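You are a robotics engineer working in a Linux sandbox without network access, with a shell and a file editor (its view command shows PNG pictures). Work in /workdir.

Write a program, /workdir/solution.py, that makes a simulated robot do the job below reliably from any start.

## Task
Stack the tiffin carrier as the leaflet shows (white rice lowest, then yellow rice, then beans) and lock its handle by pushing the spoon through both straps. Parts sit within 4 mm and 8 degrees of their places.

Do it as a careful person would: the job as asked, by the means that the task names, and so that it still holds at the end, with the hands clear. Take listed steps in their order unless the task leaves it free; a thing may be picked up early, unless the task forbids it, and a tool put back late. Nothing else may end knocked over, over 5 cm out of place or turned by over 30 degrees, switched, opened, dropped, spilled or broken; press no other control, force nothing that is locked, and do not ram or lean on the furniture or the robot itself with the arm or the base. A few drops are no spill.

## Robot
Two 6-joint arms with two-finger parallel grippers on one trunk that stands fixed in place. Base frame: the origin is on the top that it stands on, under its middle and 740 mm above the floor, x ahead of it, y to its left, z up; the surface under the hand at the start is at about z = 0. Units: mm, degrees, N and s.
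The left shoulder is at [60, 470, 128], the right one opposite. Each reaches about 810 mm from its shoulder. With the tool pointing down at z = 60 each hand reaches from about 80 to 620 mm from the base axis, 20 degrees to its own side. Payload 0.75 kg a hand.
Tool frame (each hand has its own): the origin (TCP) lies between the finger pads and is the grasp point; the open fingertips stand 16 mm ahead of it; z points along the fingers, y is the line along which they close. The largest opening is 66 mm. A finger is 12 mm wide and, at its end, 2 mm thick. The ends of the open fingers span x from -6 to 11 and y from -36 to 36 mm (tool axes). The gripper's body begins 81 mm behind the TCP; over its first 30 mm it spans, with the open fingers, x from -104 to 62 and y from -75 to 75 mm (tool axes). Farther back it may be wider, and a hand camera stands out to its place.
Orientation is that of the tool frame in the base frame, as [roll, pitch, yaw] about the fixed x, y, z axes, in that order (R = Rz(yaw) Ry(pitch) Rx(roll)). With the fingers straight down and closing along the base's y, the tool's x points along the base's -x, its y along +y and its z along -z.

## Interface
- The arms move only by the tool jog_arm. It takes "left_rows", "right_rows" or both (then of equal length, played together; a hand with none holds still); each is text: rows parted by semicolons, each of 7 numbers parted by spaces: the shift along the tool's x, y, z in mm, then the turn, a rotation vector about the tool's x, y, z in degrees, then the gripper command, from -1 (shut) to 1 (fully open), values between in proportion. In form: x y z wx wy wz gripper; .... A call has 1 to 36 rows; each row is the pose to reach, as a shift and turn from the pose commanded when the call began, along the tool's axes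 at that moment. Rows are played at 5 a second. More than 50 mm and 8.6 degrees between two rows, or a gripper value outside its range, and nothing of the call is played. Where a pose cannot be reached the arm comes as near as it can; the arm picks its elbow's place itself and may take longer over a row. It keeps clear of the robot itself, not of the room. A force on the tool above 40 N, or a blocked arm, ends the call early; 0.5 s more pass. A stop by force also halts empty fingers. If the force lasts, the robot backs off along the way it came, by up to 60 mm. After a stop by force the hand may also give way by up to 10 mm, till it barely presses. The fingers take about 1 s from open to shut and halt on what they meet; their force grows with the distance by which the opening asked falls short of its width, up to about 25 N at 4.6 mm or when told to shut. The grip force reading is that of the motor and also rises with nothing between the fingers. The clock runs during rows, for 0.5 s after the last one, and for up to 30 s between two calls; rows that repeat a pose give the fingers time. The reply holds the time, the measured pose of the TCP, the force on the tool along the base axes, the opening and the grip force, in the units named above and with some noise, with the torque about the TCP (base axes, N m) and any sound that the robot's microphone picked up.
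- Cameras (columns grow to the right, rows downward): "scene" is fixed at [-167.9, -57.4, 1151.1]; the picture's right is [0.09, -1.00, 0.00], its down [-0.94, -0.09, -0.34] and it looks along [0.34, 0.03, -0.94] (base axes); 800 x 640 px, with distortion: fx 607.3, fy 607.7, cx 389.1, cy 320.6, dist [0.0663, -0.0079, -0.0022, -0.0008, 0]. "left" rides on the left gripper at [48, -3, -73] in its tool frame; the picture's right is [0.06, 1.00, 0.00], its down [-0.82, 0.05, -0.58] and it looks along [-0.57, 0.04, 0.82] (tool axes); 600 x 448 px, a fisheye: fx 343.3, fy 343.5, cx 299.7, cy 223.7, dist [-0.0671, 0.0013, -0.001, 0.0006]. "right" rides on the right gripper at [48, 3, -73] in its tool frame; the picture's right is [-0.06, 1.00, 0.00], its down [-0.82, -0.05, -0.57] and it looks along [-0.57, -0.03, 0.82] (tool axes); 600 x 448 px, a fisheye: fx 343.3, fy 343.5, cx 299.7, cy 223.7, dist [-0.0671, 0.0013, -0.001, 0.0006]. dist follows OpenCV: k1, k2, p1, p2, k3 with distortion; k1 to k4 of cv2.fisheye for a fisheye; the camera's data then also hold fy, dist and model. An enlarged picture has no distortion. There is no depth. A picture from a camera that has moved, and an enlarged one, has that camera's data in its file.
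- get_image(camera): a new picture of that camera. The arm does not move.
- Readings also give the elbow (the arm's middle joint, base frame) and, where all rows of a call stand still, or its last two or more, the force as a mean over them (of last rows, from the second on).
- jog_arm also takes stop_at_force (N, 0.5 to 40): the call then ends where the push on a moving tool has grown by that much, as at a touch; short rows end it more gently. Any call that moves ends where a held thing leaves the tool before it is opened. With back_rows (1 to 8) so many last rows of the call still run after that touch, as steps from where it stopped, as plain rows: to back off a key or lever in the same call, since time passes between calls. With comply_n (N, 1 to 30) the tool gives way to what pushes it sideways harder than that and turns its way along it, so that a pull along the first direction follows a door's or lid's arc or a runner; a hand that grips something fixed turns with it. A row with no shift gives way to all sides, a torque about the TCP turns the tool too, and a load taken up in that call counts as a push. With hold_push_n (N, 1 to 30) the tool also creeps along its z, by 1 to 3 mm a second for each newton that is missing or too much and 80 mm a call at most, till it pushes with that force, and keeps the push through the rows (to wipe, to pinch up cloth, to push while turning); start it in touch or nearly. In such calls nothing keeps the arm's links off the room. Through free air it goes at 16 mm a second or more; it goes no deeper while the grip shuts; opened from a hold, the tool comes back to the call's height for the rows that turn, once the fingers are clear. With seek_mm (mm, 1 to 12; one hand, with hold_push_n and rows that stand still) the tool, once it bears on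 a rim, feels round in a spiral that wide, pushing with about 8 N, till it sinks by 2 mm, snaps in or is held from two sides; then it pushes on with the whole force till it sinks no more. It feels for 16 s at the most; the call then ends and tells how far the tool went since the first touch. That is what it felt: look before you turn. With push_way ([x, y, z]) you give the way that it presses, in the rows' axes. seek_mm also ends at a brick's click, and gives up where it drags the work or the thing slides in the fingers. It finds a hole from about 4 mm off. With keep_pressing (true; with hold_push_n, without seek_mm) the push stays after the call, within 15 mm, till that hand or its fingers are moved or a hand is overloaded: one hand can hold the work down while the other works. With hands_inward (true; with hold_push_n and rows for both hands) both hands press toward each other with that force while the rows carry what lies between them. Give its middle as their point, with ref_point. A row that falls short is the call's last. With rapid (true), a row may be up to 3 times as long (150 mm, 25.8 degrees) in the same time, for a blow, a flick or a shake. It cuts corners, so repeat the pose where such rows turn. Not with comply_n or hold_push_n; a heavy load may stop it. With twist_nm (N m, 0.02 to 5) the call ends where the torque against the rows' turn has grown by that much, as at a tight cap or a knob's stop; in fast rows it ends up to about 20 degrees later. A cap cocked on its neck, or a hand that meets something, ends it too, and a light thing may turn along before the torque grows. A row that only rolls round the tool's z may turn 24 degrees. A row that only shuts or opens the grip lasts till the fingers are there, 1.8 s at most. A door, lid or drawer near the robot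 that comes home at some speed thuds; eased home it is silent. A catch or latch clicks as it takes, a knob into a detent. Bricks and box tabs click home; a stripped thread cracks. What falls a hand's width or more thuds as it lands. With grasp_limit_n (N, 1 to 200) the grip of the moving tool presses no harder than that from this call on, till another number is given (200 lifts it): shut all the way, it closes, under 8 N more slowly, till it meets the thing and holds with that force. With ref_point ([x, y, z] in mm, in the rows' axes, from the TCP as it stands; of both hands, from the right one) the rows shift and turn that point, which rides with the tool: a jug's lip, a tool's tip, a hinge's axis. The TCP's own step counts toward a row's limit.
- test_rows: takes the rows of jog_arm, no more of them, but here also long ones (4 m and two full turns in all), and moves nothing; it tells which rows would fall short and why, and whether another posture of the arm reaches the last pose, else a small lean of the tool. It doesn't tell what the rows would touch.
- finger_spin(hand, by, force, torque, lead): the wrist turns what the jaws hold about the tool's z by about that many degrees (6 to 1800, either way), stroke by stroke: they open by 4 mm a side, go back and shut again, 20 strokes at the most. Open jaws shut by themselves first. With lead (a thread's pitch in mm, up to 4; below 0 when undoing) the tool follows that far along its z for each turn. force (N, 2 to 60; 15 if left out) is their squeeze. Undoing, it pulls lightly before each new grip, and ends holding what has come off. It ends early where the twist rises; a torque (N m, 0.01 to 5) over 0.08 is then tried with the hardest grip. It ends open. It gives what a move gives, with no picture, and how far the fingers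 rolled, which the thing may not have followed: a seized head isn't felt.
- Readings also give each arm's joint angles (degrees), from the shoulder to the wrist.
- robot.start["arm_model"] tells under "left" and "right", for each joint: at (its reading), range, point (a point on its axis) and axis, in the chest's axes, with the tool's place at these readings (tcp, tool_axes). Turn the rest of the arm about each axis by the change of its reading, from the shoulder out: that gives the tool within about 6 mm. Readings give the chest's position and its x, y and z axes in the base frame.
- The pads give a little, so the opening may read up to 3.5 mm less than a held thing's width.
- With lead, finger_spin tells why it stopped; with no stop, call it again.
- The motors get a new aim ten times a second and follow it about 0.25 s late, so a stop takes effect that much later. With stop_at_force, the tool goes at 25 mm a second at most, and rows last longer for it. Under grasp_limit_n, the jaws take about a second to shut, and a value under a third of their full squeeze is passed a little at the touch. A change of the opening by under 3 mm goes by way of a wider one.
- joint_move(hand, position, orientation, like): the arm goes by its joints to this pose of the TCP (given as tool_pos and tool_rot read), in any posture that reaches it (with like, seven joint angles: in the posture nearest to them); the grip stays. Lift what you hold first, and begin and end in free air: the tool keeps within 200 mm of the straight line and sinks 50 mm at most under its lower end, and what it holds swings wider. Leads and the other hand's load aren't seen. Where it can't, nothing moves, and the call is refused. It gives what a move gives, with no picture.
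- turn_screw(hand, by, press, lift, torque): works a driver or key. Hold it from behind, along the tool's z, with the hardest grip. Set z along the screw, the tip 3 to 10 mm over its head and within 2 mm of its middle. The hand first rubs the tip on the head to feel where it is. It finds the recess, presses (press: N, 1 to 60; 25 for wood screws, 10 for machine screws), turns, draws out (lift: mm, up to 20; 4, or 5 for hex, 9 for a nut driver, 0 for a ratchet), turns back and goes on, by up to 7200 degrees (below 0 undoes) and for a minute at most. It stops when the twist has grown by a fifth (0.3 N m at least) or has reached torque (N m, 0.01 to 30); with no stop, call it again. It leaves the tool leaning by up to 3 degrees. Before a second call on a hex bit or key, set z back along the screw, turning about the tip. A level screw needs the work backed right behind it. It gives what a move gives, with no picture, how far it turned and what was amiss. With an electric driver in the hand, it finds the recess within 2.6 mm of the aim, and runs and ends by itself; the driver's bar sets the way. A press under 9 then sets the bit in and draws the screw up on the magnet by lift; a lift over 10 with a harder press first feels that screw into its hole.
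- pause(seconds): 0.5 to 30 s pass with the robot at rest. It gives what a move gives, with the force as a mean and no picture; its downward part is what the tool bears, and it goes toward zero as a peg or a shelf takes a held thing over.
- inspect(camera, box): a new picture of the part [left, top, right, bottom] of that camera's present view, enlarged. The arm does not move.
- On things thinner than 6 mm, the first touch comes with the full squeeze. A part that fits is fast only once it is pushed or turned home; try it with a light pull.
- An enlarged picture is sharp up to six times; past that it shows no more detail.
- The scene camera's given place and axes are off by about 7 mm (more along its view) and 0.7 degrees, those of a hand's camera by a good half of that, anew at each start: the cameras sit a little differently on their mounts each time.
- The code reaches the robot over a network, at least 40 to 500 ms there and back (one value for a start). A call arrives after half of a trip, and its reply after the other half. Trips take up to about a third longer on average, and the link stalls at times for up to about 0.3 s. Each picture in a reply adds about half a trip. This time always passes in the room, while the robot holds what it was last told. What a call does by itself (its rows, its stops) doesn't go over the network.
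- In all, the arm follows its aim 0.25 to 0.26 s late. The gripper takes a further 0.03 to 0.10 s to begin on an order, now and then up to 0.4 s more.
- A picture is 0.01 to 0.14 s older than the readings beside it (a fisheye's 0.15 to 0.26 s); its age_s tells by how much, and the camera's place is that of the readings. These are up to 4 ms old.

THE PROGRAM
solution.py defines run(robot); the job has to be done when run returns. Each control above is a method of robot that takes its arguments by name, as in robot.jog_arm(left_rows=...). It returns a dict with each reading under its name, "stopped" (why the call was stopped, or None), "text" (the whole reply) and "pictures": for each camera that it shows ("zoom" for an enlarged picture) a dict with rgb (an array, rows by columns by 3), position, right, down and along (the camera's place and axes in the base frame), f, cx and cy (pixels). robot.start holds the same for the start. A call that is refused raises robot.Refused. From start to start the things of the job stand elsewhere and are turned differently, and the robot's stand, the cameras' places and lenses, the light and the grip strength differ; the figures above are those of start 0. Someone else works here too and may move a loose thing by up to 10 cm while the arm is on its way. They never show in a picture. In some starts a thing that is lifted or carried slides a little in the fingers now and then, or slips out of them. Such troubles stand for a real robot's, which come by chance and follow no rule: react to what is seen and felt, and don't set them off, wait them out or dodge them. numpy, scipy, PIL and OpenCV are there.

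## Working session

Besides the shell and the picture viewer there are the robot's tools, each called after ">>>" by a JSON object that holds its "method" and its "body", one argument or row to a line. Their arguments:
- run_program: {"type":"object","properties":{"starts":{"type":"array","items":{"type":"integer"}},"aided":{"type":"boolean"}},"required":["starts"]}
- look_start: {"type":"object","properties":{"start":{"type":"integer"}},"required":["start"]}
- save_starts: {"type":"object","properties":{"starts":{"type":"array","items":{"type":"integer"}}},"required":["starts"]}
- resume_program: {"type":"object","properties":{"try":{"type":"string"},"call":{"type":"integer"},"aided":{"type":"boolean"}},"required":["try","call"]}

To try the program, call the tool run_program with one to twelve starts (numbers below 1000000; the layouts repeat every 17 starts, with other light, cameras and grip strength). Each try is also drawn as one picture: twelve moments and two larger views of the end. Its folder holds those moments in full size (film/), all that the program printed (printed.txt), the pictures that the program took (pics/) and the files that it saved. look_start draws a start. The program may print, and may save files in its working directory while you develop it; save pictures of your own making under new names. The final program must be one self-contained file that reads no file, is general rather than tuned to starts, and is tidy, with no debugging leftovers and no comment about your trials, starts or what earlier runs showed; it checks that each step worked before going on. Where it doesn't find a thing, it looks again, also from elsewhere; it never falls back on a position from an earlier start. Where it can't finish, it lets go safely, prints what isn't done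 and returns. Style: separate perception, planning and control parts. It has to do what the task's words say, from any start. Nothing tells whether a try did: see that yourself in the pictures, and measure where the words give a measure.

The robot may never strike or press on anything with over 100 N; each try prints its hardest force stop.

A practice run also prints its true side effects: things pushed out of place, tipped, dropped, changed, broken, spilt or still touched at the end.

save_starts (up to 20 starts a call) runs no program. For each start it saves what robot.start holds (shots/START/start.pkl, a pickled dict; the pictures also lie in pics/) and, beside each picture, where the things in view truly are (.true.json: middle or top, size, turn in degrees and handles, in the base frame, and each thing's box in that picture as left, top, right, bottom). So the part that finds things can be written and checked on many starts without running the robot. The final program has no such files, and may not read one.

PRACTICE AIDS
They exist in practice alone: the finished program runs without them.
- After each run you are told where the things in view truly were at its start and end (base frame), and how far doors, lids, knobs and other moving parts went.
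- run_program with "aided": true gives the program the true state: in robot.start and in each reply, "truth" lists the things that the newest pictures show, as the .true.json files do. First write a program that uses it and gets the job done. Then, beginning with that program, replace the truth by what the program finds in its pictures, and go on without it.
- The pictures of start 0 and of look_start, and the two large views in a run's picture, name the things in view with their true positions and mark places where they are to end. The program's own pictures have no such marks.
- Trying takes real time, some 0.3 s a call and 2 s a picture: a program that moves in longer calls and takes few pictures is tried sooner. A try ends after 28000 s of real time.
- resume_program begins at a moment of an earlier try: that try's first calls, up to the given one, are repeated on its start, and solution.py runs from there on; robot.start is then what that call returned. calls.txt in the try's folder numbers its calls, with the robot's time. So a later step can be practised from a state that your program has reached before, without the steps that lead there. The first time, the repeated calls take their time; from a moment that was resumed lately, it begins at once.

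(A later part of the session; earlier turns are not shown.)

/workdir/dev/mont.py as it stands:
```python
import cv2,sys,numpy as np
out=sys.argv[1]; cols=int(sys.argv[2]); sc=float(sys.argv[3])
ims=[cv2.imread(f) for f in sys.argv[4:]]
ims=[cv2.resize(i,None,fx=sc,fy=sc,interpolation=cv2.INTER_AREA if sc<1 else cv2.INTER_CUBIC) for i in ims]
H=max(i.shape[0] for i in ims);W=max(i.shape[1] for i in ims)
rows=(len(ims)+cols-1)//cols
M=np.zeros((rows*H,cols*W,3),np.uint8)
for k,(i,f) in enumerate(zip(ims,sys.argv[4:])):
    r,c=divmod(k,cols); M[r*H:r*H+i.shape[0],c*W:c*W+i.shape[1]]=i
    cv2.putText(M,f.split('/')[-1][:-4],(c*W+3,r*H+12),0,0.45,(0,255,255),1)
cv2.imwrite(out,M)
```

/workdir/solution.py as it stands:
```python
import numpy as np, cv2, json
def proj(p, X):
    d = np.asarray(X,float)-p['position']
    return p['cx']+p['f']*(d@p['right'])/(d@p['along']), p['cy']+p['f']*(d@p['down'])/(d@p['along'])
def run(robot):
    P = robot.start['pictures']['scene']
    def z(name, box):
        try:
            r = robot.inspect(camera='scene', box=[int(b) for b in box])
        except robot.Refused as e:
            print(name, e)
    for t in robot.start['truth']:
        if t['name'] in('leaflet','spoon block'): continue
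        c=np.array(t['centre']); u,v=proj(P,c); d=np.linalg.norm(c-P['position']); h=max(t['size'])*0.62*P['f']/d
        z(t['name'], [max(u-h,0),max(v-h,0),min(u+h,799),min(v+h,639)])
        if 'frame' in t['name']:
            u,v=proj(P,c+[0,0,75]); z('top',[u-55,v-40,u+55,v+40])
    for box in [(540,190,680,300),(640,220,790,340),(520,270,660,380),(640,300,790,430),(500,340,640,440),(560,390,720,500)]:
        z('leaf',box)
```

View /workdir/dev/a.png

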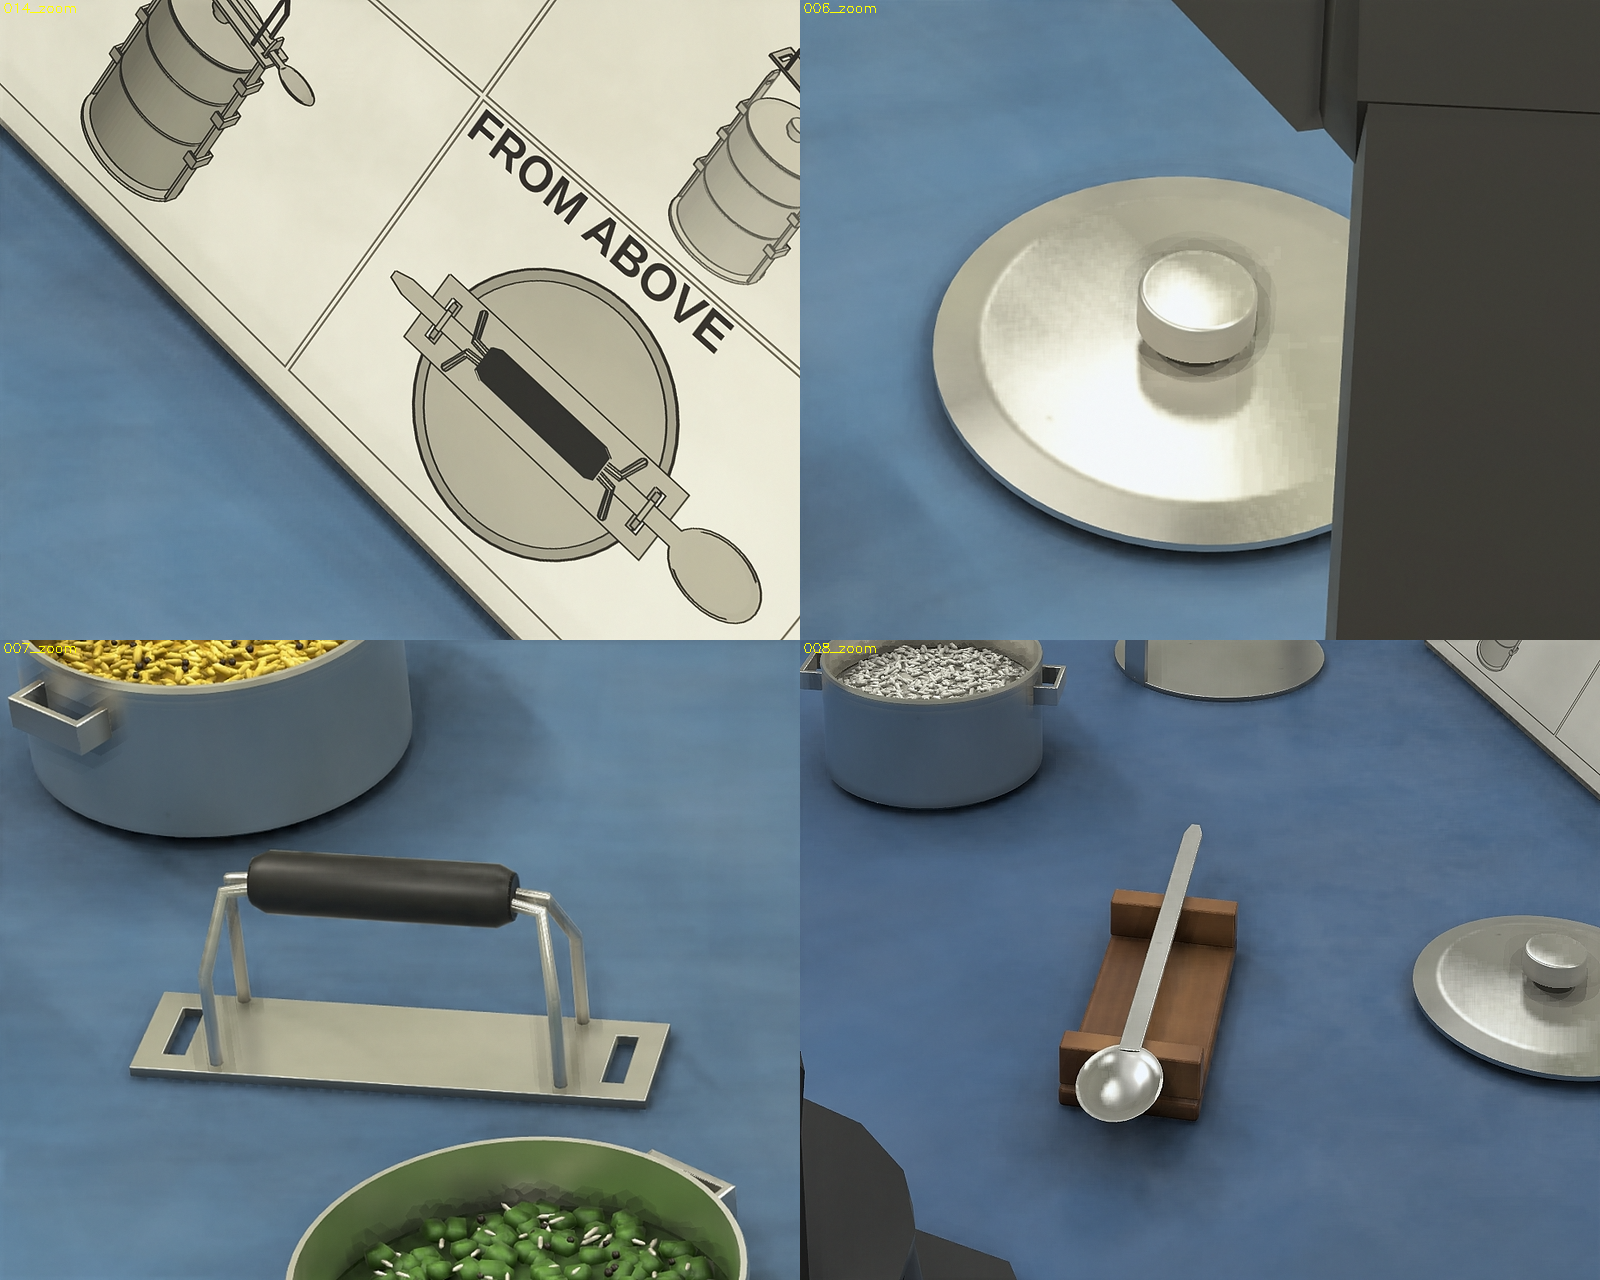

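>>> {"method": "look_start", "body": {
  "start": 3
}}

```text
time: 0.0
left_tool_pos: [346.1, 69.0, 232.9]
left_tool_rot: [178.9, -0.8, 179.7]
left_wrist_force: [-0.1, 0.0, -0.8]
left_ft_torque: [-0.02, -0.04, -0.01]
left_grip_width: 65.5
left_gripper_force: 0.1
left_joint angles: [54.5, 31.8, 0.0, 42.6, 0.1, 107.1, 54.1]
left_elbow: [179.8, 300.2, 352.9]
right_tool_pos: [426.9, -367.3, 235.9]
right_tool_rot: [-179.7, -1.1, -179.8]
right_wrist_force: [0.3, 0.2, 0.1]
right_ft_torque: [0.0, 0.02, -0.02]
right_grip_width: 66.0
right_gripper_force: 0.1
right_joint angles: [15.7, 5.0, 0.0, 82.4, 0.0, 93.8, 15.4]
right_elbow: [140.9, -444.5, 420.7]
chest position: [0.1, -0.1, 127.9]
chest axes: [[1.0, 0.0, 0.0], [0.0, 1.0, 0.0], [0.0, 0.0, 1.0]]
pictures: runs/004_start3/pics/000_scene.png, runs/004_start3/pics/000_right.png, runs/004_start3/pics/000_left.png
```

View /workdir/runs/004_start3/pics/000_scene.png

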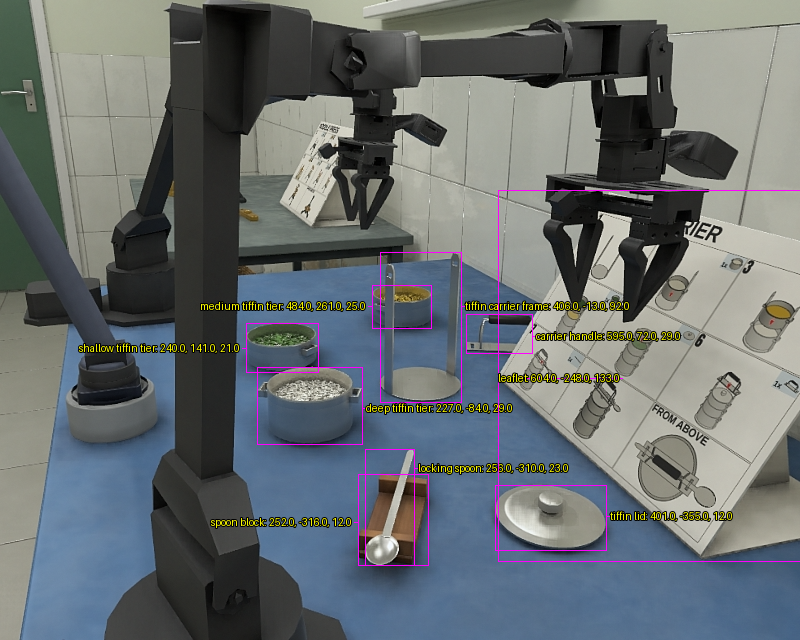

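View /workdir/runs/003_start3/film.png

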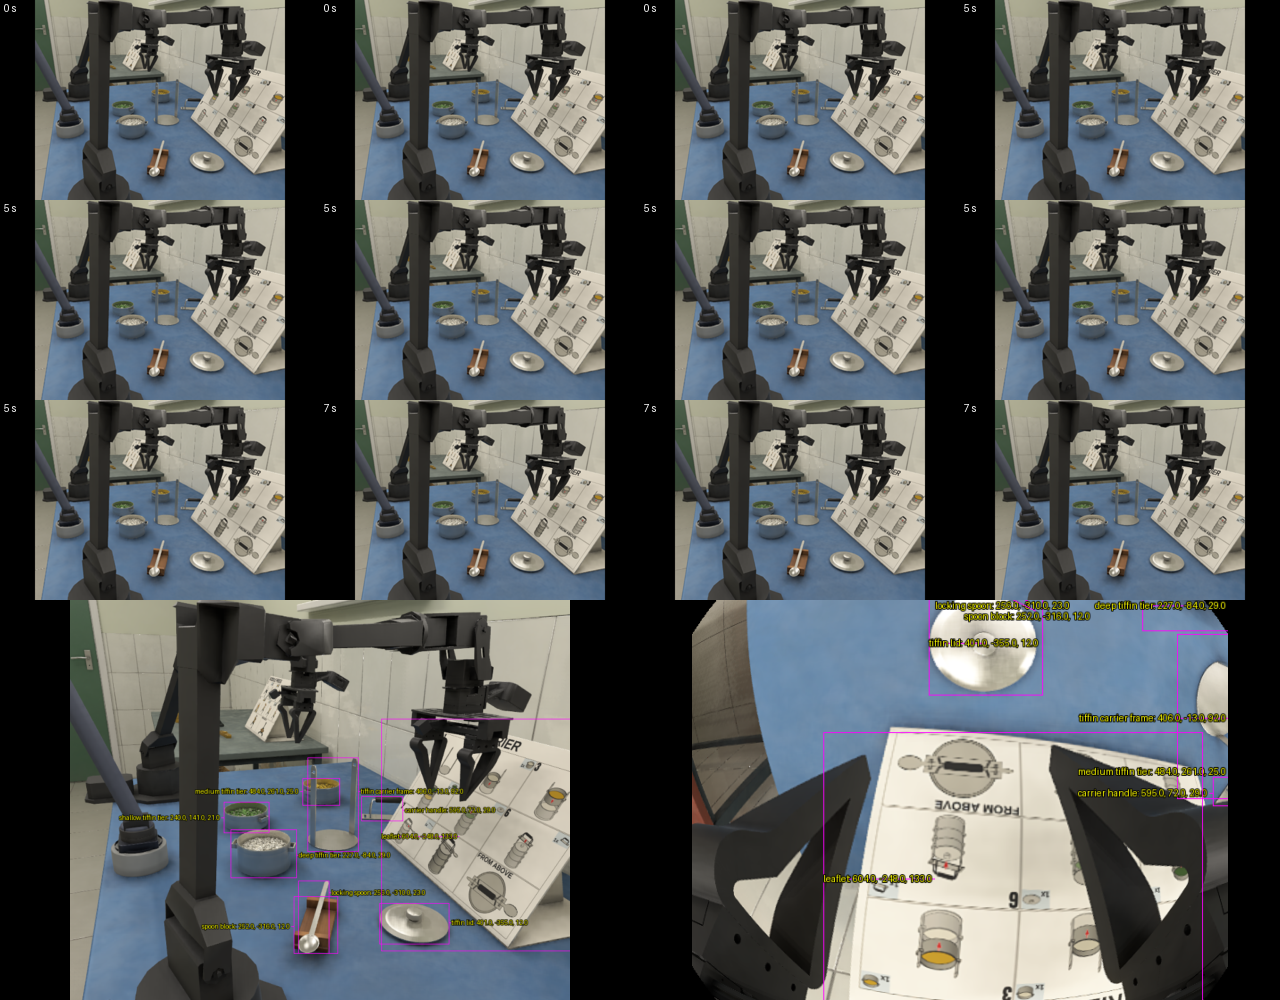

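```bash
cd /workdir; cat > dev/kin.py <<'EOF'
import numpy as np
from scipy.spatial.transform import Rotation as Rot
def rot(axis, deg):
    return Rot.from_rotvec(np.radians(deg)*np.asarray(axis,float)).as_matrix()
def pose(R=None,p=(0,0,0)):
    T=np.eye(4)
    if R is not None: T[:3,:3]=R
    T[:3,3]=p
    return T
def inv(T):
    return pose(T[:3,:3].T,-T[:3,:3].T@T[:3,3])
def read_pose(r,h):
    return pose(Rot.from_euler('xyz',r[h+'_tool_rot'],degrees=True).as_matrix(),r[h+'_tool_pos'])
def fk(h,q):
    s=1 if h=='right' else -1
    R=rot([0,0,1],s*q[0])@rot([0,1,0],q[1]); p=np.array([60,-470*s,128.])+R@[59.55,0,300]
    R=R@rot([0,1,0],q[3]-90); p=p+R@[300,0,0]
    R=R@rot([1,0,0],s*q[4])@rot([0,1,0],q[5])@rot([1,0,0],s*q[6]); p=p+R@[199.7,0,0]
    return pose(R@np.array([[0,0,1],[0,1,0],[-1,0,0]]),p)
EOF
python3 -c "
import sys; sys.path.insert(0,'dev')
from kin import *
import pickle
for s in range(0,17,2):
    st=pickle.load(open(f'shots/{s}/start.pkl','rb'))
    for h in ('left','right'):
        T=fk(h,st[h+'_joint angles']); D=inv(read_pose(st,h))@T
        print(s,h,D[:3,3].round(1),np.degrees(Rot.from_matrix(D[:3,:3]).as_rotvec()).round(2))
"
cat dev/kin.py > solution.py; cat >> solution.py <<'EOF'
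import time, os, pickle
def run(robot):
    log=[]
    def jog(rows,**k):
        t=time.time()
        r=robot.jog_arm(right_rows=';'.join(' '.join('%.3f'%v for v in row) for row in rows),**k)
        log.append((rows,{k:v for k,v in r.items() if k not in('pictures','truth')}))
        print(rows[-1], r['time'], r['right_tool_pos'], r['right_tool_rot'], r['right_joint angles'], r['right_wrist_force'], list(r.get('pictures',{})), round(time.time()-t,1))
        return r
    print(robot.start['right_tool_pos'],robot.start['right_tool_rot'],robot.start['right_joint angles'])
    r=jog([[0,0,0,0,0,0,1]]); print(r['text'])
    r=jog([[0,0,20,0,0,0,1],[0,0,40,0,0,0,1]])
    r=robot.pause(seconds=2); print(r['text'])
    for k in range(6): jog([[0,1,0,0,0,0,1]])
    for k in range(8): jog([[0,-1,0,0,0,0,1]])
    for k in range(8): jog([[0,0,-1,0,0,0,1]])
    for k in range(8): jog([[0,0,1,0,0,0,1]])
    r=robot.test_rows(right_rows='-500 0 0 0 0 0 1'); print(r)
    r=robot.joint_move(hand='right',position=[300,-300,250],orientation=[180,0,180]); print(r['text'])
    pickle.dump(log,open('log.pkl','wb'))
EOF
```

```text
0 left [-0.2 -0.2 -0.1] [ 0.   -0.    0.03]
0 right [-0.1 -0.2  0.1] [-0.02  0.02  0.  ]
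2 left [ 0.5 -0.1 -0.1] [-0.04  0.14  0.1 ]
2 right [ 0.3  0.2 -0.3] [-0.06 -0.02 -0.09]
4 left [-0.3 -0.   0.2] [-0.01  0.02 -0.01]
4 right [ 0.  -0.1 -0.4] [-0.04 -0.05 -0.09]
6 left [-0.   0.3 -0. ] [-0.03  0.1  -0.01]
6 right [0.1 0.  0.7] [0.05 0.06 0.  ]
8 left [ 0.5 -0.1 -0.2] [-0.01  0.04  0.1 ]
8 right [ 0.1 -0.1  0.2] [-0.    0.14 -0.02]
10 left [ 0.1 -0.5 -0.1] [-0.03 -0.05  0.09]
10 right [-0.   0.3  0.1] [-0.03  0.03 -0.01]
12 left [0.  0.2 0.1] [-0.02  0.11  0.09]
12 right [ 0.4 -0.2  0.2] [ 0.06  0.05 -0.12]
14 left [0.  0.2 0.1] [-0.04  0.08  0.09]
14 right [-0.1  0.1  0.1] [ 0.01  0.02 -0.09]
16 left [0.2 0.2 0.3] [-0.08  0.09  0.09]
16 right [-0.2 -0.4 -0.1] [0.01 0.03 0.03]
```

>>> {"method": "run_program", "body": {
  "starts": [0]
}}

```text
start 0: the program ran to its end; ended at 36 s after 35 calls; force stops 0; side effects: none; picture: runs/005_start0/film.png
truly, at the start (base frame, mm): tiffin carrier frame middle [229.0, -57.0, 92.0], turned -44.0 degrees; deep tiffin tier middle [328.0, -232.0, 29.0], turned -95.0 degrees; medium tiffin tier middle [278.0, 173.0, 25.0], turned 11.0 degrees; shallow tiffin tier middle [408.0, -34.0, 21.0], turned 143.0 degrees; tiffin lid middle [309.0, -496.0, 12.0], turned 117.0 degrees; carrier handle middle [445.0, 255.0, 29.0], turned 108.0 degrees; locking spoon middle [193.0, -303.0, 23.0], turned -116.0 degrees; spoon block middle [190.0, -310.0, 12.0], turned -116.0 degrees; leaflet middle [595.0, -393.0, 133.0], turned -91.0 degrees
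truly, at the end (base frame, mm): tiffin carrier frame middle [229.0, -57.0, 92.0], turned -44.0 degrees; deep tiffin tier middle [328.0, -232.0, 29.0], turned -95.0 degrees; medium tiffin tier middle [278.0, 173.0, 25.0], turned 11.0 degrees; shallow tiffin tier middle [408.0, -34.0, 21.0], turned 143.0 degrees; tiffin lid middle [309.0, -496.0, 12.0], turned 117.0 degrees; carrier handle middle [445.0, 255.0, 29.0], turned 108.0 degrees; locking spoon middle [193.0, -303.0, 23.0], turned -116.0 degrees; spoon block middle [190.0, -310.0, 12.0], turned -116.0 degrees; leaflet middle [595.0, -393.0, 133.0], turned -91.0 degrees
.0, 0.0, -3.1] [] 0.8
[0, 0, -1, 0, 0, 0, 1] 25.4 [267.5, -322.3, 289.4] [-179.2, -1.0, -179.8] [35.5, -17.8, 0.0, 96.8, 0.0, 102.3, 35.2] [-1.4, 0.1, -3.3] [] 0.7
[0, 0, -1, 0, 0, 0, 1] 26.4 [267.5, -322.4, 291.5] [-179.3, -0.9, -179.8] [35.5, -17.8, 0.0, 96.4, 0.0, 102.6, 35.2] [-1.4, -0.4, -3.3] [] 0.7
[0, 0, 1, 0, 0, 0, 1] 27.4 [267.6, -322.4, 291.7] [-179.3, -0.9, -179.8] [35.5, -17.8, 0.0, 96.4, 0.0, 102.6, 35.2] [-1.1, 0.4, -1.7] [] 0.8
[0, 0, 1, 0, 0, 0, 1] 28.5 [268.0, -322.1, 291.8] [-179.4, -0.8, -179.8] [35.4, -17.8, 0.0, 96.4, 0.0, 102.5, 35.2] [-0.5, 0.4, -0.5] [] 1.0
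[0, 0, 1, 0, 0, 0, 1] 29.4 [269.0, -321.4, 291.6] [-179.6, -0.5, -179.8] [35.4, -17.8, 0.0, 96.4, 0.0, 102.1, 35.2] [1.7, 3.0, 2.9] [] 1.7
[0, 0, 1, 0, 0, 0, 1] 30.4 [269.0, -321.4, 291.5] [-179.6, -0.5, -179.8] [35.4, -17.9, 0.0, 96.4, 0.0, 102.1, 35.2] [1.8, 2.9, 2.7] [] 0.8
[0, 0, 1, 0, 0, 0, 1] 31.4 [269.1, -321.2, 290.1] [-179.6, -0.5, -179.8] [35.4, -17.9, 0.0, 96.7, 0.0, 101.9, 35.2] [2.4, 1.9, 3.1] [] 0.7
[0, 0, 1, 0, 0, 0, 1] 32.4 [269.3, -321.2, 288.7] [-179.6, -0.5, -179.8] [35.4, -17.9, 0.0, 97.0, 0.0, 101.6, 35.2] [2.6, 1.2, 2.1] [] 0.8
[0, 0, 1, 0, 0, 0, 1] 33.3 [269.6, -321.2, 288.3] [-179.6, -0.5, -179.8] [35.4, -17.9, 0.0, 97.1, 0.0, 101.5, 35.2] [2.6, 2.7, 2.7] [] 0.8
[0, 0, 1, 0, 0, 0, 1] 34.3 [269.7, -321.0, 286.9] [-179.6, -0.5, -179.8] [35.4, -17.9, 0.0, 97.4, 0.0, 101.2, 35.2] [2.4, 1.9, 1.9] [] 0.8
{'stopped': None, 'text': 'right hand would fall short: row 1 (row 1: joint 5 at its end (1 is at the shoulder); short by 245.0 mm and 0.0 degrees; no clear posture reaches the last pose from here)', 'right hand would fall short': 'row 1 (row 1: joint 5 at its end (1 is at the shoulder); short by 245.0 mm and 0.0 degrees; no clear posture reaches the last pose from here)', 'pictures': {}}
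time: 35.7
left_tool_pos: [299.9, 471.1, 319.8]
left_tool_rot: [180.0, -0.9, 179.9]
left_wrist_force: [0.5, -0.4, -0.3]
left_ft_torque: [0.0, 0.02, 0.0]
left_grip_width: 66.1
left_gripper_force: 0.2
left_joint angles: [-0.2, -19.4, 0.0, 92.2, 0.0, 108.1, -0.4]
left_elbow: [17.9, 469.1, 431.5]
right_tool_pos: [299.5, -300.5, 249.2]
right_tool_rot: [-179.8, -0.2, -179.8]
right_wrist_force: [1.4, 1.1, 1.4]
right_ft_torque: [0.0, 0.02, 0.02]
right_grip_width: 65.8
right_gripper_force: 0.1
right_joint angles: [35.3, -12.2, 0.0, 99.3, 0.0, 93.2, 35.1]
right_elbow: [56.3, -472.8, 434.7]
chest position: [0.1, 0.0, 128.1]
chest axes: [[1.0, 0.0, 0.0], [0.0, 1.0, 0.0], [0.0, 0.0, 1.0]]
```

>>> {"method": "save_starts", "body": {
  "starts": [17,18,20,34,35,37]
}}

```text
shots/17: start.pkl, pics/000_scene.true.json, pics/000_right.true.json, pics/000_left.true.json
shots/18: start.pkl, pics/000_scene.true.json, pics/000_right.true.json, pics/000_left.true.json
shots/20: start.pkl, pics/000_scene.true.json, pics/000_right.true.json, pics/000_left.true.json
shots/34: start.pkl, pics/000_scene.true.json, pics/000_right.true.json, pics/000_left.true.json
shots/35: start.pkl, pics/000_scene.true.json, pics/000_right.true.json, pics/000_left.true.json
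shots/37: start.pkl, pics/000_scene.true.json, pics/000_right.true.json, pics/000_left.true.json
```

```bash
cd /workdir; cat runs/005_start0/printed.txt; python3 -c "
import json,pickle
for s in (0,17,34,1,18,35,3,20,37):
    t=json.load(open(f'shots/{s}/pics/000_scene.true.json'))
    st=pickle.load(open(f'shots/{s}/start.pkl','rb'))
    print(s, st['left_tool_pos'], st['right_tool_pos'], st['pictures']['scene']['position'], st['pictures']['scene']['f'],st['pictures']['left']['f'],st['pictures']['left']['rgb'].shape,[(x['centre'][:2],x['yaw']) for x in t['things'][:3]])
"
```

```text
[269.8, -320.7, 326.0] [-179.4, -0.8, -179.9] [35.4, -15.8, 0.0, 87.8, 0.0, 109.0, 35.3]
[0, 0, 0, 0, 0, 0, 1] 0.9 [270.2, -320.5, 326.0] [-179.5, -0.7, -179.9] [35.4, -15.8, 0.0, 87.8, 0.0, 108.8, 35.3] [0.4, 1.3, 2.3] [] 0.8
time: 0.9
left_tool_pos: [300.1, 471.0, 319.8]
left_tool_rot: [-179.9, -1.0, 179.9]
left_wrist_force: [0.1, 0.0, 1.3]
left_mean force: [0.66, -0.12, 0.74]
left_ft_torque: [-0.01, 0.1, -0.02]
left_grip_width: 66.1
left_gripper_force: 0.0
left_joint angles: [-0.3, -19.3, 0.0, 92.1, 0.0, 108.2, -0.4]
left_elbow: [17.9, 469.1, 431.5]
right_tool_pos: [270.2, -320.5, 326.0]
right_tool_rot: [-179.5, -0.7, -179.9]
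right_wrist_force: [0.4, 1.3, 2.3]
right_mean force: [1.49, 0.56, 1.23]
right_ft_torque: [-0.02, 0.05, 0.0]
right_grip_width: 65.8
right_gripper_force: 0.1
right_joint angles: [35.4, -15.8, 0.0, 87.8, 0.0, 108.8, 35.3]
right_elbow: [39.0, -487.6, 431.0]
right joints allow a turn about the tool's z of: [140.0, -210.0]
chest position: [0.1, 0.0, 128.1]
chest axes: [[1.0, 0.0, 0.0], [0.0, 1.0, 0.0], [0.0, 0.0, 1.0]]
[0, 0, 40, 0, 0, 0, 1] 2.0 [270.0, -320.4, 286.1] [-179.5, -0.7, -179.9] [35.4, -17.6, 0.0, 97.3, 0.0, 101.3, 35.3] [4.7, 2.3, 2.6] [] 1.0
time: 4.8
left_tool_pos: [300.1, 471.0, 319.8]
left_tool_rot: [180.0, -1.0, 179.9]
left_wrist_force: [1.5, 0.3, 0.2]
left_mean force: [0.95, -0.06, 1.06]
left_ft_torque: [-0.06, 0.07, 0.01]
left_grip_width: 66.1
left_gripper_force: 0.0
left_joint angles: [-0.2, -19.3, 0.0, 92.2, 0.0, 108.2, -0.4]
left_elbow: [17.9, 469.1, 431.5]
right_tool_pos: [269.7, -320.4, 285.9]
right_tool_rot: [-179.5, -0.7, -179.9]
right_wrist_force: [3.3, 1.9, 2.7]
right_mean force: [3.67, 2.1, 2.7]
right_ft_torque: [-0.03, 0.07, 0.01]
right_grip_width: 65.8
right_gripper_force: 0.0
right_joint angles: [35.5, -17.7, 0.0, 97.5, 0.0, 101.2, 35.3]
right_elbow: [32.2, -490.0, 431.3]
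chest position: [0.1, 0.0, 128.1]
chest axes: [[1.0, 0.0, 0.0], [0.0, 1.0, 0.0], [0.0, 0.0, 1.0]]
[0, 1, 0, 0, 0, 0, 1] 5.8 [270.0, -320.2, 285.8] [-179.5, -0.6, -179.9] [35.5, -17.7, 0.0, 97.5, 0.0, 101.1, 35.3] [1.1, -1.2, 0.9] [] 0.9
[0, 1, 0, 0, 0, 0, 1] 6.9 [269.9, -320.2, 285.7] [-179.5, -0.6, -179.9] [35.5, -17.7, 0.0, 97.5, 0.0, 101.1, 35.3] [0.6, 0.1, 0.9] [] 2.1
[0, 1, 0, 0, 0, 0, 1] 8.0 [269.9, -319.9, 285.7] [-179.6, -0.6, -180.0] [35.5, -17.7, 0.0, 97.5, 0.0, 101.0, 35.4] [0.5, -1.3, -0.6] [] 0.8
[0, 1, 0, 0, 0, 0, 1] 8.9 [269.2, -319.2, 285.7] [-179.6, -0.6, -180.0] [35.8, -17.7, 0.0, 97.5, 0.0, 101.0, 35.7] [-0.5, -2.7, -2.2] [] 0.7
[0, 1, 0, 0, 0, 0, 1] 9.9 [268.6, -318.1, 285.5] [-179.6, -0.6, -180.0] [36.0, -17.7, 0.0, 97.5, 0.0, 101.0, 36.0] [-1.3, -2.4, -0.4] [] 0.8
[0, 1, 0, 0, 0, 0, 1] 10.8 [268.7, -317.6, 285.3] [-179.5, -0.7, -180.0] [36.1, -17.6, 0.0, 97.4, 0.0, 101.0, 36.1] [-1.9, -2.6, -1.7] [] 0.8
[0, -1, 0, 0, 0, 0, 1] 11.8 [268.9, -317.4, 285.4] [-179.5, -0.6, -180.0] [36.2, -17.6, 0.0, 97.4, 0.0, 101.0, 36.1] [1.0, -0.3, 0.5] [] 1.8
[0, -1, 0, 0, 0, 0, 1] 12.8 [268.9, -317.4, 285.4] [-179.5, -0.6, -180.0] [36.2, -17.6, 0.0, 97.4, 0.0, 100.9, 36.1] [0.3, 0.3, 0.5] [] 0.8
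[0, -1, 0, 0, 0, 0, 1] 13.7 [268.8, -317.4, 285.3] [-179.5, -0.6, -180.0] [36.2, -17.6, 0.0, 97.5, 0.0, 100.9, 36.1] [1.2, 1.5, 1.3] [] 0.8
[0, -1, 0, 0, 0, 0, 1] 14.7 [268.7, -317.6, 285.3] [-179.5, -0.7, -179.9] [36.2, -17.6, 0.0, 97.5, 0.0, 101.0, 36.0] [0.6, 1.8, 1.1] [] 0.8
[0, -1, 0, 0, 0, 0, 1] 15.7 [269.1, -318.3, 285.1] [-179.5, -0.7, -179.8] [36.0, -17.6, 0.0, 97.5, 0.0, 101.0, 35.8] [1.9, 3.4, 1.5] [] 0.8
[0, -1, 0, 0, 0, 0, 1] 16.7 [269.4, -318.8, 285.2] [-179.5, -0.7, -179.8] [35.8, -17.6, 0.0, 97.5, 0.0, 101.0, 35.6] [2.3, 3.1, 0.9] [] 0.7
[0, -1, 0, 0, 0, 0, 1] 17.7 [269.6, -319.3, 284.9] [-179.5, -0.7, -179.8] [35.7, -17.6, 0.0, 97.5, 0.0, 101.0, 35.4] [2.8, 4.4, 2.5] [] 1.7
[0, -1, 0, 0, 0, 0, 1] 18.6 [269.3, -319.7, 285.3] [-179.5, -0.6, -179.8] [35.7, -17.8, 0.0, 97.6, 0.0, 101.0, 35.4] [3.3, 2.6, 3.1] [] 0.8
[0, 0, -1, 0, 0, 0, 1] 19.6 [268.5, -320.6, 285.4] [-179.4, -0.8, -179.8] [35.6, -17.8, 0.0, 97.6, 0.0, 101.3, 35.3] [1.7, 2.3, 0.8] [] 0.7
[0, 0, -1, 0, 0, 0, 1] 20.6 [268.1, -321.0, 285.4] [-179.3, -1.0, -179.8] [35.6, -17.8, 0.0, 97.6, 0.0, 101.5, 35.3] [-1.8, 1.3, -2.5] [] 0.8
[0, 0, -1, 0, 0, 0, 1] 21.5 [267.8, -321.5, 285.9] [-179.2, -1.1, -179.8] [35.5, -17.8, 0.0, 97.5, 0.0, 101.7, 35.2] [-1.3, -0.2, -3.9] [] 0.7
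[0, 0, -1, 0, 0, 0, 1] 22.5 [268.0, -321.6, 286.8] [-179.2, -1.0, -179.8] [35.5, -17.8, 0.0, 97.3, 0.0, 101.8, 35.2] [-1.9, -0.5, -2.7] [] 0.7
[0, 0, -1, 0, 0, 0, 1] 23.5 [267.7, -321.9, 288.0] [-179.3, -1.0, -179.8] [35.5, -17.8, 0.0, 97.1, 0.0, 102.0, 35.2] [-2.8, -0.7, -2.8] [] 1.7
[0, 0, -1, 0, 0, 0, 1] 24.4 [267.3, -322.2, 288.5] [-179.2, -1.1, -179.8] [35.5, -17.8, 0.0, 97.0, 0.0, 102.2, 35.2] [-2.0, 0.0, -3.1] [] 0.8
[0, 0, -1, 0, 0, 0, 1] 25.4 [267.5, -322.3, 289.4] [-179.2, -1.0, -179.8] [35.5, -17.8, 0.0, 96.8, 0.0, 102.3, 35.2] [-1.4, 0.1, -3.3] [] 0.7
[0, 0, -1, 0, 0, 0, 1] 26.4 [267.5, -322.4, 291.5] [-179.3, -0.9, -179.8] [35.5, -17.8, 0.0, 96.4, 0.0, 102.6, 35.2] [-1.4, -0.4, -3.3] [] 0.7
[0, 0, 1, 0, 0, 0, 1] 27.4 [267.6, -322.4, 291.7] [-179.3, -0.9, -179.8] [35.5, -17.8, 0.0, 96.4, 0.0, 102.6, 35.2] [-1.1, 0.4, -1.7] [] 0.8
[0, 0, 1, 0, 0, 0, 1] 28.5 [268.0, -322.1, 291.8] [-179.4, -0.8, -179.8] [35.4, -17.8, 0.0, 96.4, 0.0, 102.5, 35.2] [-0.5, 0.4, -0.5] [] 1.0
[0, 0, 1, 0, 0, 0, 1] 29.4 [269.0, -321.4, 291.6] [-179.6, -0.5, -179.8] [35.4, -17.8, 0.0, 96.4, 0.0, 102.1, 35.2] [1.7, 3.0, 2.9] [] 1.7
[0, 0, 1, 0, 0, 0, 1] 30.4 [269.0, -321.4, 291.5] [-179.6, -0.5, -179.8] [35.4, -17.9, 0.0, 96.4, 0.0, 102.1, 35.2] [1.8, 2.9, 2.7] [] 0.8
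[0, 0, 1, 0, 0, 0, 1] 31.4 [269.1, -321.2, 290.1] [-179.6, -0.5, -179.8] [35.4, -17.9, 0.0, 96.7, 0.0, 101.9, 35.2] [2.4, 1.9, 3.1] [] 0.7
[0, 0, 1, 0, 0, 0, 1] 32.4 [269.3, -321.2, 288.7] [-179.6, -0.5, -179.8] [35.4, -17.9, 0.0, 97.0, 0.0, 101.6, 35.2] [2.6, 1.2, 2.1] [] 0.8
[0, 0, 1, 0, 0, 0, 1] 33.3 [269.6, -321.2, 288.3] [-179.6, -0.5, -179.8] [35.4, -17.9, 0.0, 97.1, 0.0, 101.5, 35.2] [2.6, 2.7, 2.7] [] 0.8
[0, 0, 1, 0, 0, 0, 1] 34.3 [269.7, -321.0, 286.9] [-179.6, -0.5, -179.8] [35.4, -17.9, 0.0, 97.4, 0.0, 101.2, 35.2] [2.4, 1.9, 1.9] [] 0.8
{'stopped': None, 'text': 'right hand would fall short: row 1 (row 1: joint 5 at its end (1 is at the shoulder); short by 245.0 mm and 0.0 degrees; no clear posture reaches the last pose from here)', 'right hand would fall short': 'row 1 (row 1: joint 5 at its end (1 is at the shoulder); short by 245.0 mm and 0.0 degrees; no clear posture reaches the last pose from here)', 'pictures': {}}
time: 35.7
left_tool_pos: [299.9, 471.1, 319.8]
left_tool_rot: [180.0, -0.9, 179.9]
left_wrist_force: [0.5, -0.4, -0.3]
left_ft_torque: [0.0, 0.02, 0.0]
left_grip_width: 66.1
left_gripper_force: 0.2
left_joint angles: [-0.2, -19.4, 0.0, 92.2, 0.0, 108.1, -0.4]
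left_elbow: [17.9, 469.1, 431.5]
right_tool_pos: [299.5, -300.5, 249.2]
right_tool_rot: [-179.8, -0.2, -179.8]
right_wrist_force: [1.4, 1.1, 1.4]
right_ft_torque: [0.0, 0.02, 0.02]
right_grip_width: 65.8
right_gripper_force: 0.1
right_joint angles: [35.3, -12.2, 0.0, 99.3, 0.0, 93.2, 35.1]
right_elbow: [56.3, -472.8, 434.7]
chest position: [0.1, 0.0, 128.1]
chest axes: [[1.0, 0.0, 0.0], [0.0, 1.0, 0.0], [0.0, 0.0, 1.0]]
0 [299.9, 471.1, 319.8] [269.8, -320.7, 326.0] [-167.9  -57.4 1151.1] 607.3 343.3 (448, 600, 3) [([229.0, -57.0], -44.0), ([328.0, -232.0], -95.0), ([278.0, 173.0], 11.0)]
17 [396.6, 471.0, 290.1] [350.2, -438.6, 297.5] [ -64.2  206.7 1153.2] 590.4 343.3 (448, 600, 3) [([229.0, -57.0], -44.0), ([328.0, -232.0], -95.0), ([278.0, 173.0], 11.0)]
34 [394.6, 471.2, 201.9] [268.2, -322.3, 346.4] [-106.7  -16.3 1173. ] 631.5 343.3 (448, 600, 3) [([229.0, -57.0], -44.0), ([328.0, -232.0], -95.0), ([278.0, 173.0], 11.0)]
1 [306.0, 177.5, 295.3] [327.1, -131.3, 235.2] [-1061.9 -1141.9  1534.3] 863.7 343.3 (448, 600, 3) [([419.0, 81.0], 178.0), ([245.0, 15.0], -180.0), ([380.0, 474.0], 61.0)]
18 [303.6, 181.7, 295.7] [336.5, -101.7, 234.5] [  74.2   96.9 1175. ] 720.2 343.3 (448, 600, 3) [([419.0, 81.0], 178.0), ([245.0, 15.0], -180.0), ([380.0, 474.0], 61.0)]
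35 [310.3, 168.9, 235.0] [339.8, -89.9, 234.2] [ -54.5  167.1 1503.4] 863.7 343.3 (448, 600, 3) [([419.0, 81.0], 178.0), ([245.0, 15.0], -180.0), ([381.0, 474.0], 61.0)]
3 [346.1, 69.0, 232.9] [426.9, -367.3, 235.9] [  31.8 -850.3  411.9] 709.5 343.3 (448, 600, 3) [([406.0, -13.0], 15.0), ([227.0, -84.0], 153.0), ([484.0, 261.0], 31.0)]
20 [340.7, 92.1, 234.1] [272.3, -226.5, 323.8] [  60.7   82.6 1041.6] 650.9 343.3 (448, 600, 3) [([406.0, -13.0], 15.0), ([227.0, -84.0], 153.0), ([484.0, 261.0], 31.0)]
37 [375.9, 649.2, 224.6] [376.9, -245.9, 235.6] [-562.7 1294.  1168.1] 863.7 343.3 (448, 600, 3) [([406.0, -13.0], 15.0), ([227.0, -84.0], 153.0), ([484.0, 261.0], 31.0)]
```

```bash
cd /workdir; cat >> dev/kin.py <<'EOF'
LIM=np.array([[-175,175],[-104,70],[-1,1],[13,178],[-175,175],[-105,126],[-175,175.]])
def ik(h,T):
    s=1 if h=='right' else -1
    w=T[:3,3]-199.7*T[:3,2]-[60,-470*s,128.]
    a=np.arctan2(w[1],w[0]); r=np.hypot(w[0],w[1]); d=np.hypot(r,w[2]); L1=np.hypot(59.55,300)
    c=(d*d-L1*L1-300**2)/(2*L1*300)
    if abs(c)>1: return None
    b=np.arccos(c); off=np.arctan2(59.55,300)
    up=np.arctan2(r,w[2])-np.arctan2(300*np.sin(b),L1+300*np.cos(b))
    q1,q3=np.degrees(up-off),np.degrees(b+off)
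    R=(rot([0,0,1],np.degrees(a))@rot([0,1,0],q1+q3-90)).T@T[:3,:3]@np.array([[0,0,1],[0,1,0],[-1,0,0]]).T
    e=Rot.from_matrix(R).as_euler('XYX',degrees=True)
    return np.array([s*np.degrees(a),q1,0,q3,s*e[0],e[1],s*e[2]])
def tool(p,yaw,tilt=0):
    "camera looks toward heading yaw; tilt leans the fingers that way"
    return pose(rot([0,0,1],yaw)@rot([0,1,0],-tilt)@np.diag([-1.,1,-1]),p)
class Arm:
    def __init__(s,robot,h):
        s.robot,s.h=robot,h; s.r=robot.start; s.cmd=read_pose(s.r,h); s.g=1
    def play(s,Ts,g=None,**k):
        if g is not None: s.g=g
        while Ts:
            ch,Ts=Ts[:18],Ts[18:]
            rows=[]
            for T in ch:
                D=inv(s.cmd)@T
                rows.append(' '.join('%.3f'%v for v in [*D[:3,3],*np.degrees(Rot.from_matrix(D[:3,:3]).as_rotvec()),s.g]))
            s.r=s.robot.jog_arm(**{s.h+'_rows':';'.join(rows)},**k)
            s.cmd=ch[-1]
            if s.r['stopped']:
                print('STOP',s.r['stopped']); s.cmd=read_pose(s.r,s.h); break
        return s.r
    def line(s,T,step=35,**k):
        D=inv(s.cmd)@T; w=Rot.from_matrix(D[:3,:3]).as_rotvec()
        n=int(max(np.linalg.norm(D[:3,3])/step,np.degrees(np.linalg.norm(w))/7))+1
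        return s.play([s.cmd@pose(Rot.from_rotvec(w*t).as_matrix(),D[:3,3]*t) for t in np.arange(1,n+1)/n],**k)
    def go(s,T,**k):
        a,b=ik(s.h,s.cmd),ik(s.h,T)
        assert b is not None and (b>=LIM[:,0]).all() and (b<=LIM[:,1]).all(),b
        n=1
        while True:
            Ts=[fk(s.h,a+(b-a)*t) for t in np.arange(0,n+1)/n]
            Ds=[inv(x)@y for x,y in zip(Ts,Ts[1:])]
            if all(np.linalg.norm(D[:3,3])<40 and Rot.from_matrix(D[:3,:3]).magnitude()<np.radians(8) for D in Ds): break
            n+=1
        return s.play(Ts[1:],**k)
    def now(s): return read_pose(s.r,s.h)
def proj(p, X):
    d = np.asarray(X,float)-p['position']
    x,y=(d@p['right'])/(d@p['along']),(d@p['down'])/(d@p['along'])
    if p.get('model')=='fisheye':
        r=np.hypot(x,y); t=np.arctan(r); k=t*(1+p['dist'][0]*t*t)/r; x,y=x*k,y*k
    return p['cx']+p['f']*x,p['cy']+p['f']*y
def zoom(robot,cam,P,X,size):
    u,v=proj(P,X); h=size*0.5*P['f']/np.linalg.norm(np.asarray(X)-P['position']); H,W=P['rgb'].shape[:2]
    try: return robot.inspect(camera=cam,box=[int(max(u-h*1.3,0)),int(max(v-h,0)),int(min(u+h*1.3,W-1)),int(min(v+h,H-1))])
    except robot.Refused as e: print(e)
EOF
cat dev/kin.py > solution.py; cat >> solution.py <<'EOF'
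import pickle
def run(robot):
    R=Arm(robot,'right'); L=Arm(robot,'left'); P=robot.start['pictures']['scene']
    c=P['position']
    R.go(tool([330,-400,270],0))
    hd=np.degrees(np.arctan2(-400-c[1],330-c[0]))
    log=[]
    for yaw,g in ((hd-90,1),(hd,1),(hd,-1)):
        R.go(tool([330,-400,270],yaw),g=g); R.play([R.cmd]*6)
        log.append(R.now())
        zoom(robot,'scene',P,[330,-400,365],260)
        robot.get_image(camera='right')
    pickle.dump(log,open('log.pkl','wb'))
    # close views of the frame and tier
    F=np.array([406,-13,0.])
    for p,yaw,tilt,tg in (([380,-170,230],80,25,[(F+[0,0,150],150),(F+[53,14,170],50),(F+[-53,-14,170],50),(F,130)]),
                          ([240,-110,130],60,0,[([227,-84,58],150),([227-50,-84+25,55],45),([227+50,-84-25,55],45)]),
                          ([256,-310,140],60,0,[([256,-310,24],200),([256+40,-310+70,24],60),([256-35,-310-60,24],60)]),
                          ([380,-355,110],0,0,[([401,-355,10],120)]),
                          ([300,-355,60],0,30,[([401,-355,10],100)]),
                          ):
        R.go(pose(R.cmd[:3,:3],[*R.cmd[:2,3],250]),g=1)
        R.go(tool([p[0],p[1],250],yaw,tilt)); R.line(tool(p,yaw,tilt)); robot.pause(seconds=0.5)
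        Q=robot.get_image(camera='right')['pictures']['right']
        for X,s in tg: zoom(robot,'right',Q,X,s)
EOF
```

```text
(no output)
```

>>> {"method": "run_program", "body": {
  "starts": [3],
  "aided": true
}}

```text
start 3: the program ran to its end; ended at 60 s after 50 calls; force stops 0; side effects: none; picture: runs/007_start3/film.png
truly, at the start (base frame, mm): tiffin carrier frame middle [406.0, -13.0, 92.0], turned 15.0 degrees; deep tiffin tier middle [227.0, -84.0, 29.0], turned 153.0 degrees; medium tiffin tier middle [484.0, 261.0, 25.0], turned 31.0 degrees; shallow tiffin tier middle [240.0, 141.0, 21.0], turned 124.0 degrees; tiffin lid middle [401.0, -355.0, 12.0], turned -90.0 degrees; carrier handle middle [595.0, 72.0, 29.0], turned -25.0 degrees; locking spoon middle [256.0, -310.0, 23.0], turned -120.0 degrees; leaflet middle [604.0, -248.0, 133.0], turned -93.0 degrees; spoon block middle [252.0, -316.0, 12.0], turned -120.0 degrees
truly, at the end (base frame, mm): tiffin carrier frame middle [406.0, -13.0, 92.0], turned 15.0 degrees; deep tiffin tier middle [227.0, -84.0, 29.0], turned 153.0 degrees; medium tiffin tier middle [484.0, 261.0, 25.0], turned 31.0 degrees; shallow tiffin tier middle [240.0, 141.0, 21.0], turned 124.0 degrees; tiffin lid middle [401.0, -355.0, 12.0], turned -90.0 degrees; carrier handle middle [595.0, 72.0, 29.0], turned -25.0 degrees; locking spoon middle [256.0, -310.0, 23.0], turned -120.0 degrees; spoon block middle [252.0, -316.0, 12.0], turned -120.0 degrees; leaflet middle [604.0, -248.0, 133.0], turned -93.0 degrees
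```

```bash
cd /workdir; d=$(ls -d runs/*/ | tail -1); echo $d; ls $d $d/pics | grep -v json | tr '\n' ' '; cat $d/calls.txt | cut -c1-150 | head -20
```

```text
runs/007_start3/
runs/007_start3/: calls.txt film film.png log.pkl pics printed.txt solution.py  runs/007_start3//pics: 000_left.png 000_right.png 000_scene.png 005_zoom.png 006_right.png 010_zoom.png 011_right.png 015_zoom.png 016_right.png 022_right.png 023_zoom.png 024_zoom.png 025_zoom.png 026_zoom.png 032_right.png 033_zoom.png 034_zoom.png 035_zoom.png 042_right.png 043_zoom.png 044_zoom.png 045_zoom.png 051_right.png 052_zoom.png 059_right.png 060_zoom.png 1 1.3 s jog_arm
2 3.2 s jog_arm
3 5.3 s jog_arm
4 5.6 s inspect
5 6.2 s get_image
6 9.6 s jog_arm
7 11.7 s jog_arm
8 12.0 s inspect
9 12.6 s get_image
10 14.7 s jog_arm
11 16.7 s jog_arm
12 17.0 s inspect
13 17.6 s get_image
14 19.3 s jog_arm
15 21.7 s jog_arm
16 22.8 s jog_arm
17 24.1 s pause
18 24.5 s get_image
19 25.0 s inspect
20 25.5 s inspect
```

```bash
cd /workdir; p=runs/007_start3/pics; python3 dev/mont.py dev/a.png 3 0.75 $p/005_zoom.png $p/010_zoom.png $p/015_zoom.png $p/011_right.png $p/016_right.png $p/022_right.png;  python3 dev/mont.py dev/b.png 4 0.7 $p/023_zoom.png $p/024_zoom.png $p/025_zoom.png $p/026_zoom.png $p/032_right.png $p/033_zoom.png $p/034_zoom.png $p/035_zoom.png $p/042_right.png $p/043_zoom.png $p/051_right.png $p/060_zoom.png; cat $p/022_right.json; echo; cat $p/023_zoom.json
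```

```text
{"position": [364.0, -241.7, 276.1], "right": [-0.9739, 0.2262, 0.0177], "down": [0.1286, 0.4861, 0.8644], "along": [0.187, 0.8441, -0.5025], "f": 343.3, "cx": 299.7, "cy": 223.7, "fy": 343.5, "dist": [-0.0671, 0.0013, -0.001, 0.0006], "model": "fisheye", "age_s": 0.237}
{"position": [364.0, -241.7, 276.0], "right": [-0.9739, 0.2263, 0.0178], "down": [0.1288, 0.4862, 0.8643], "along": [0.1869, 0.8441, -0.5027], "f": 735.5, "cx": 270.9, "cy": 276.0, "age_s": 0.229}
```

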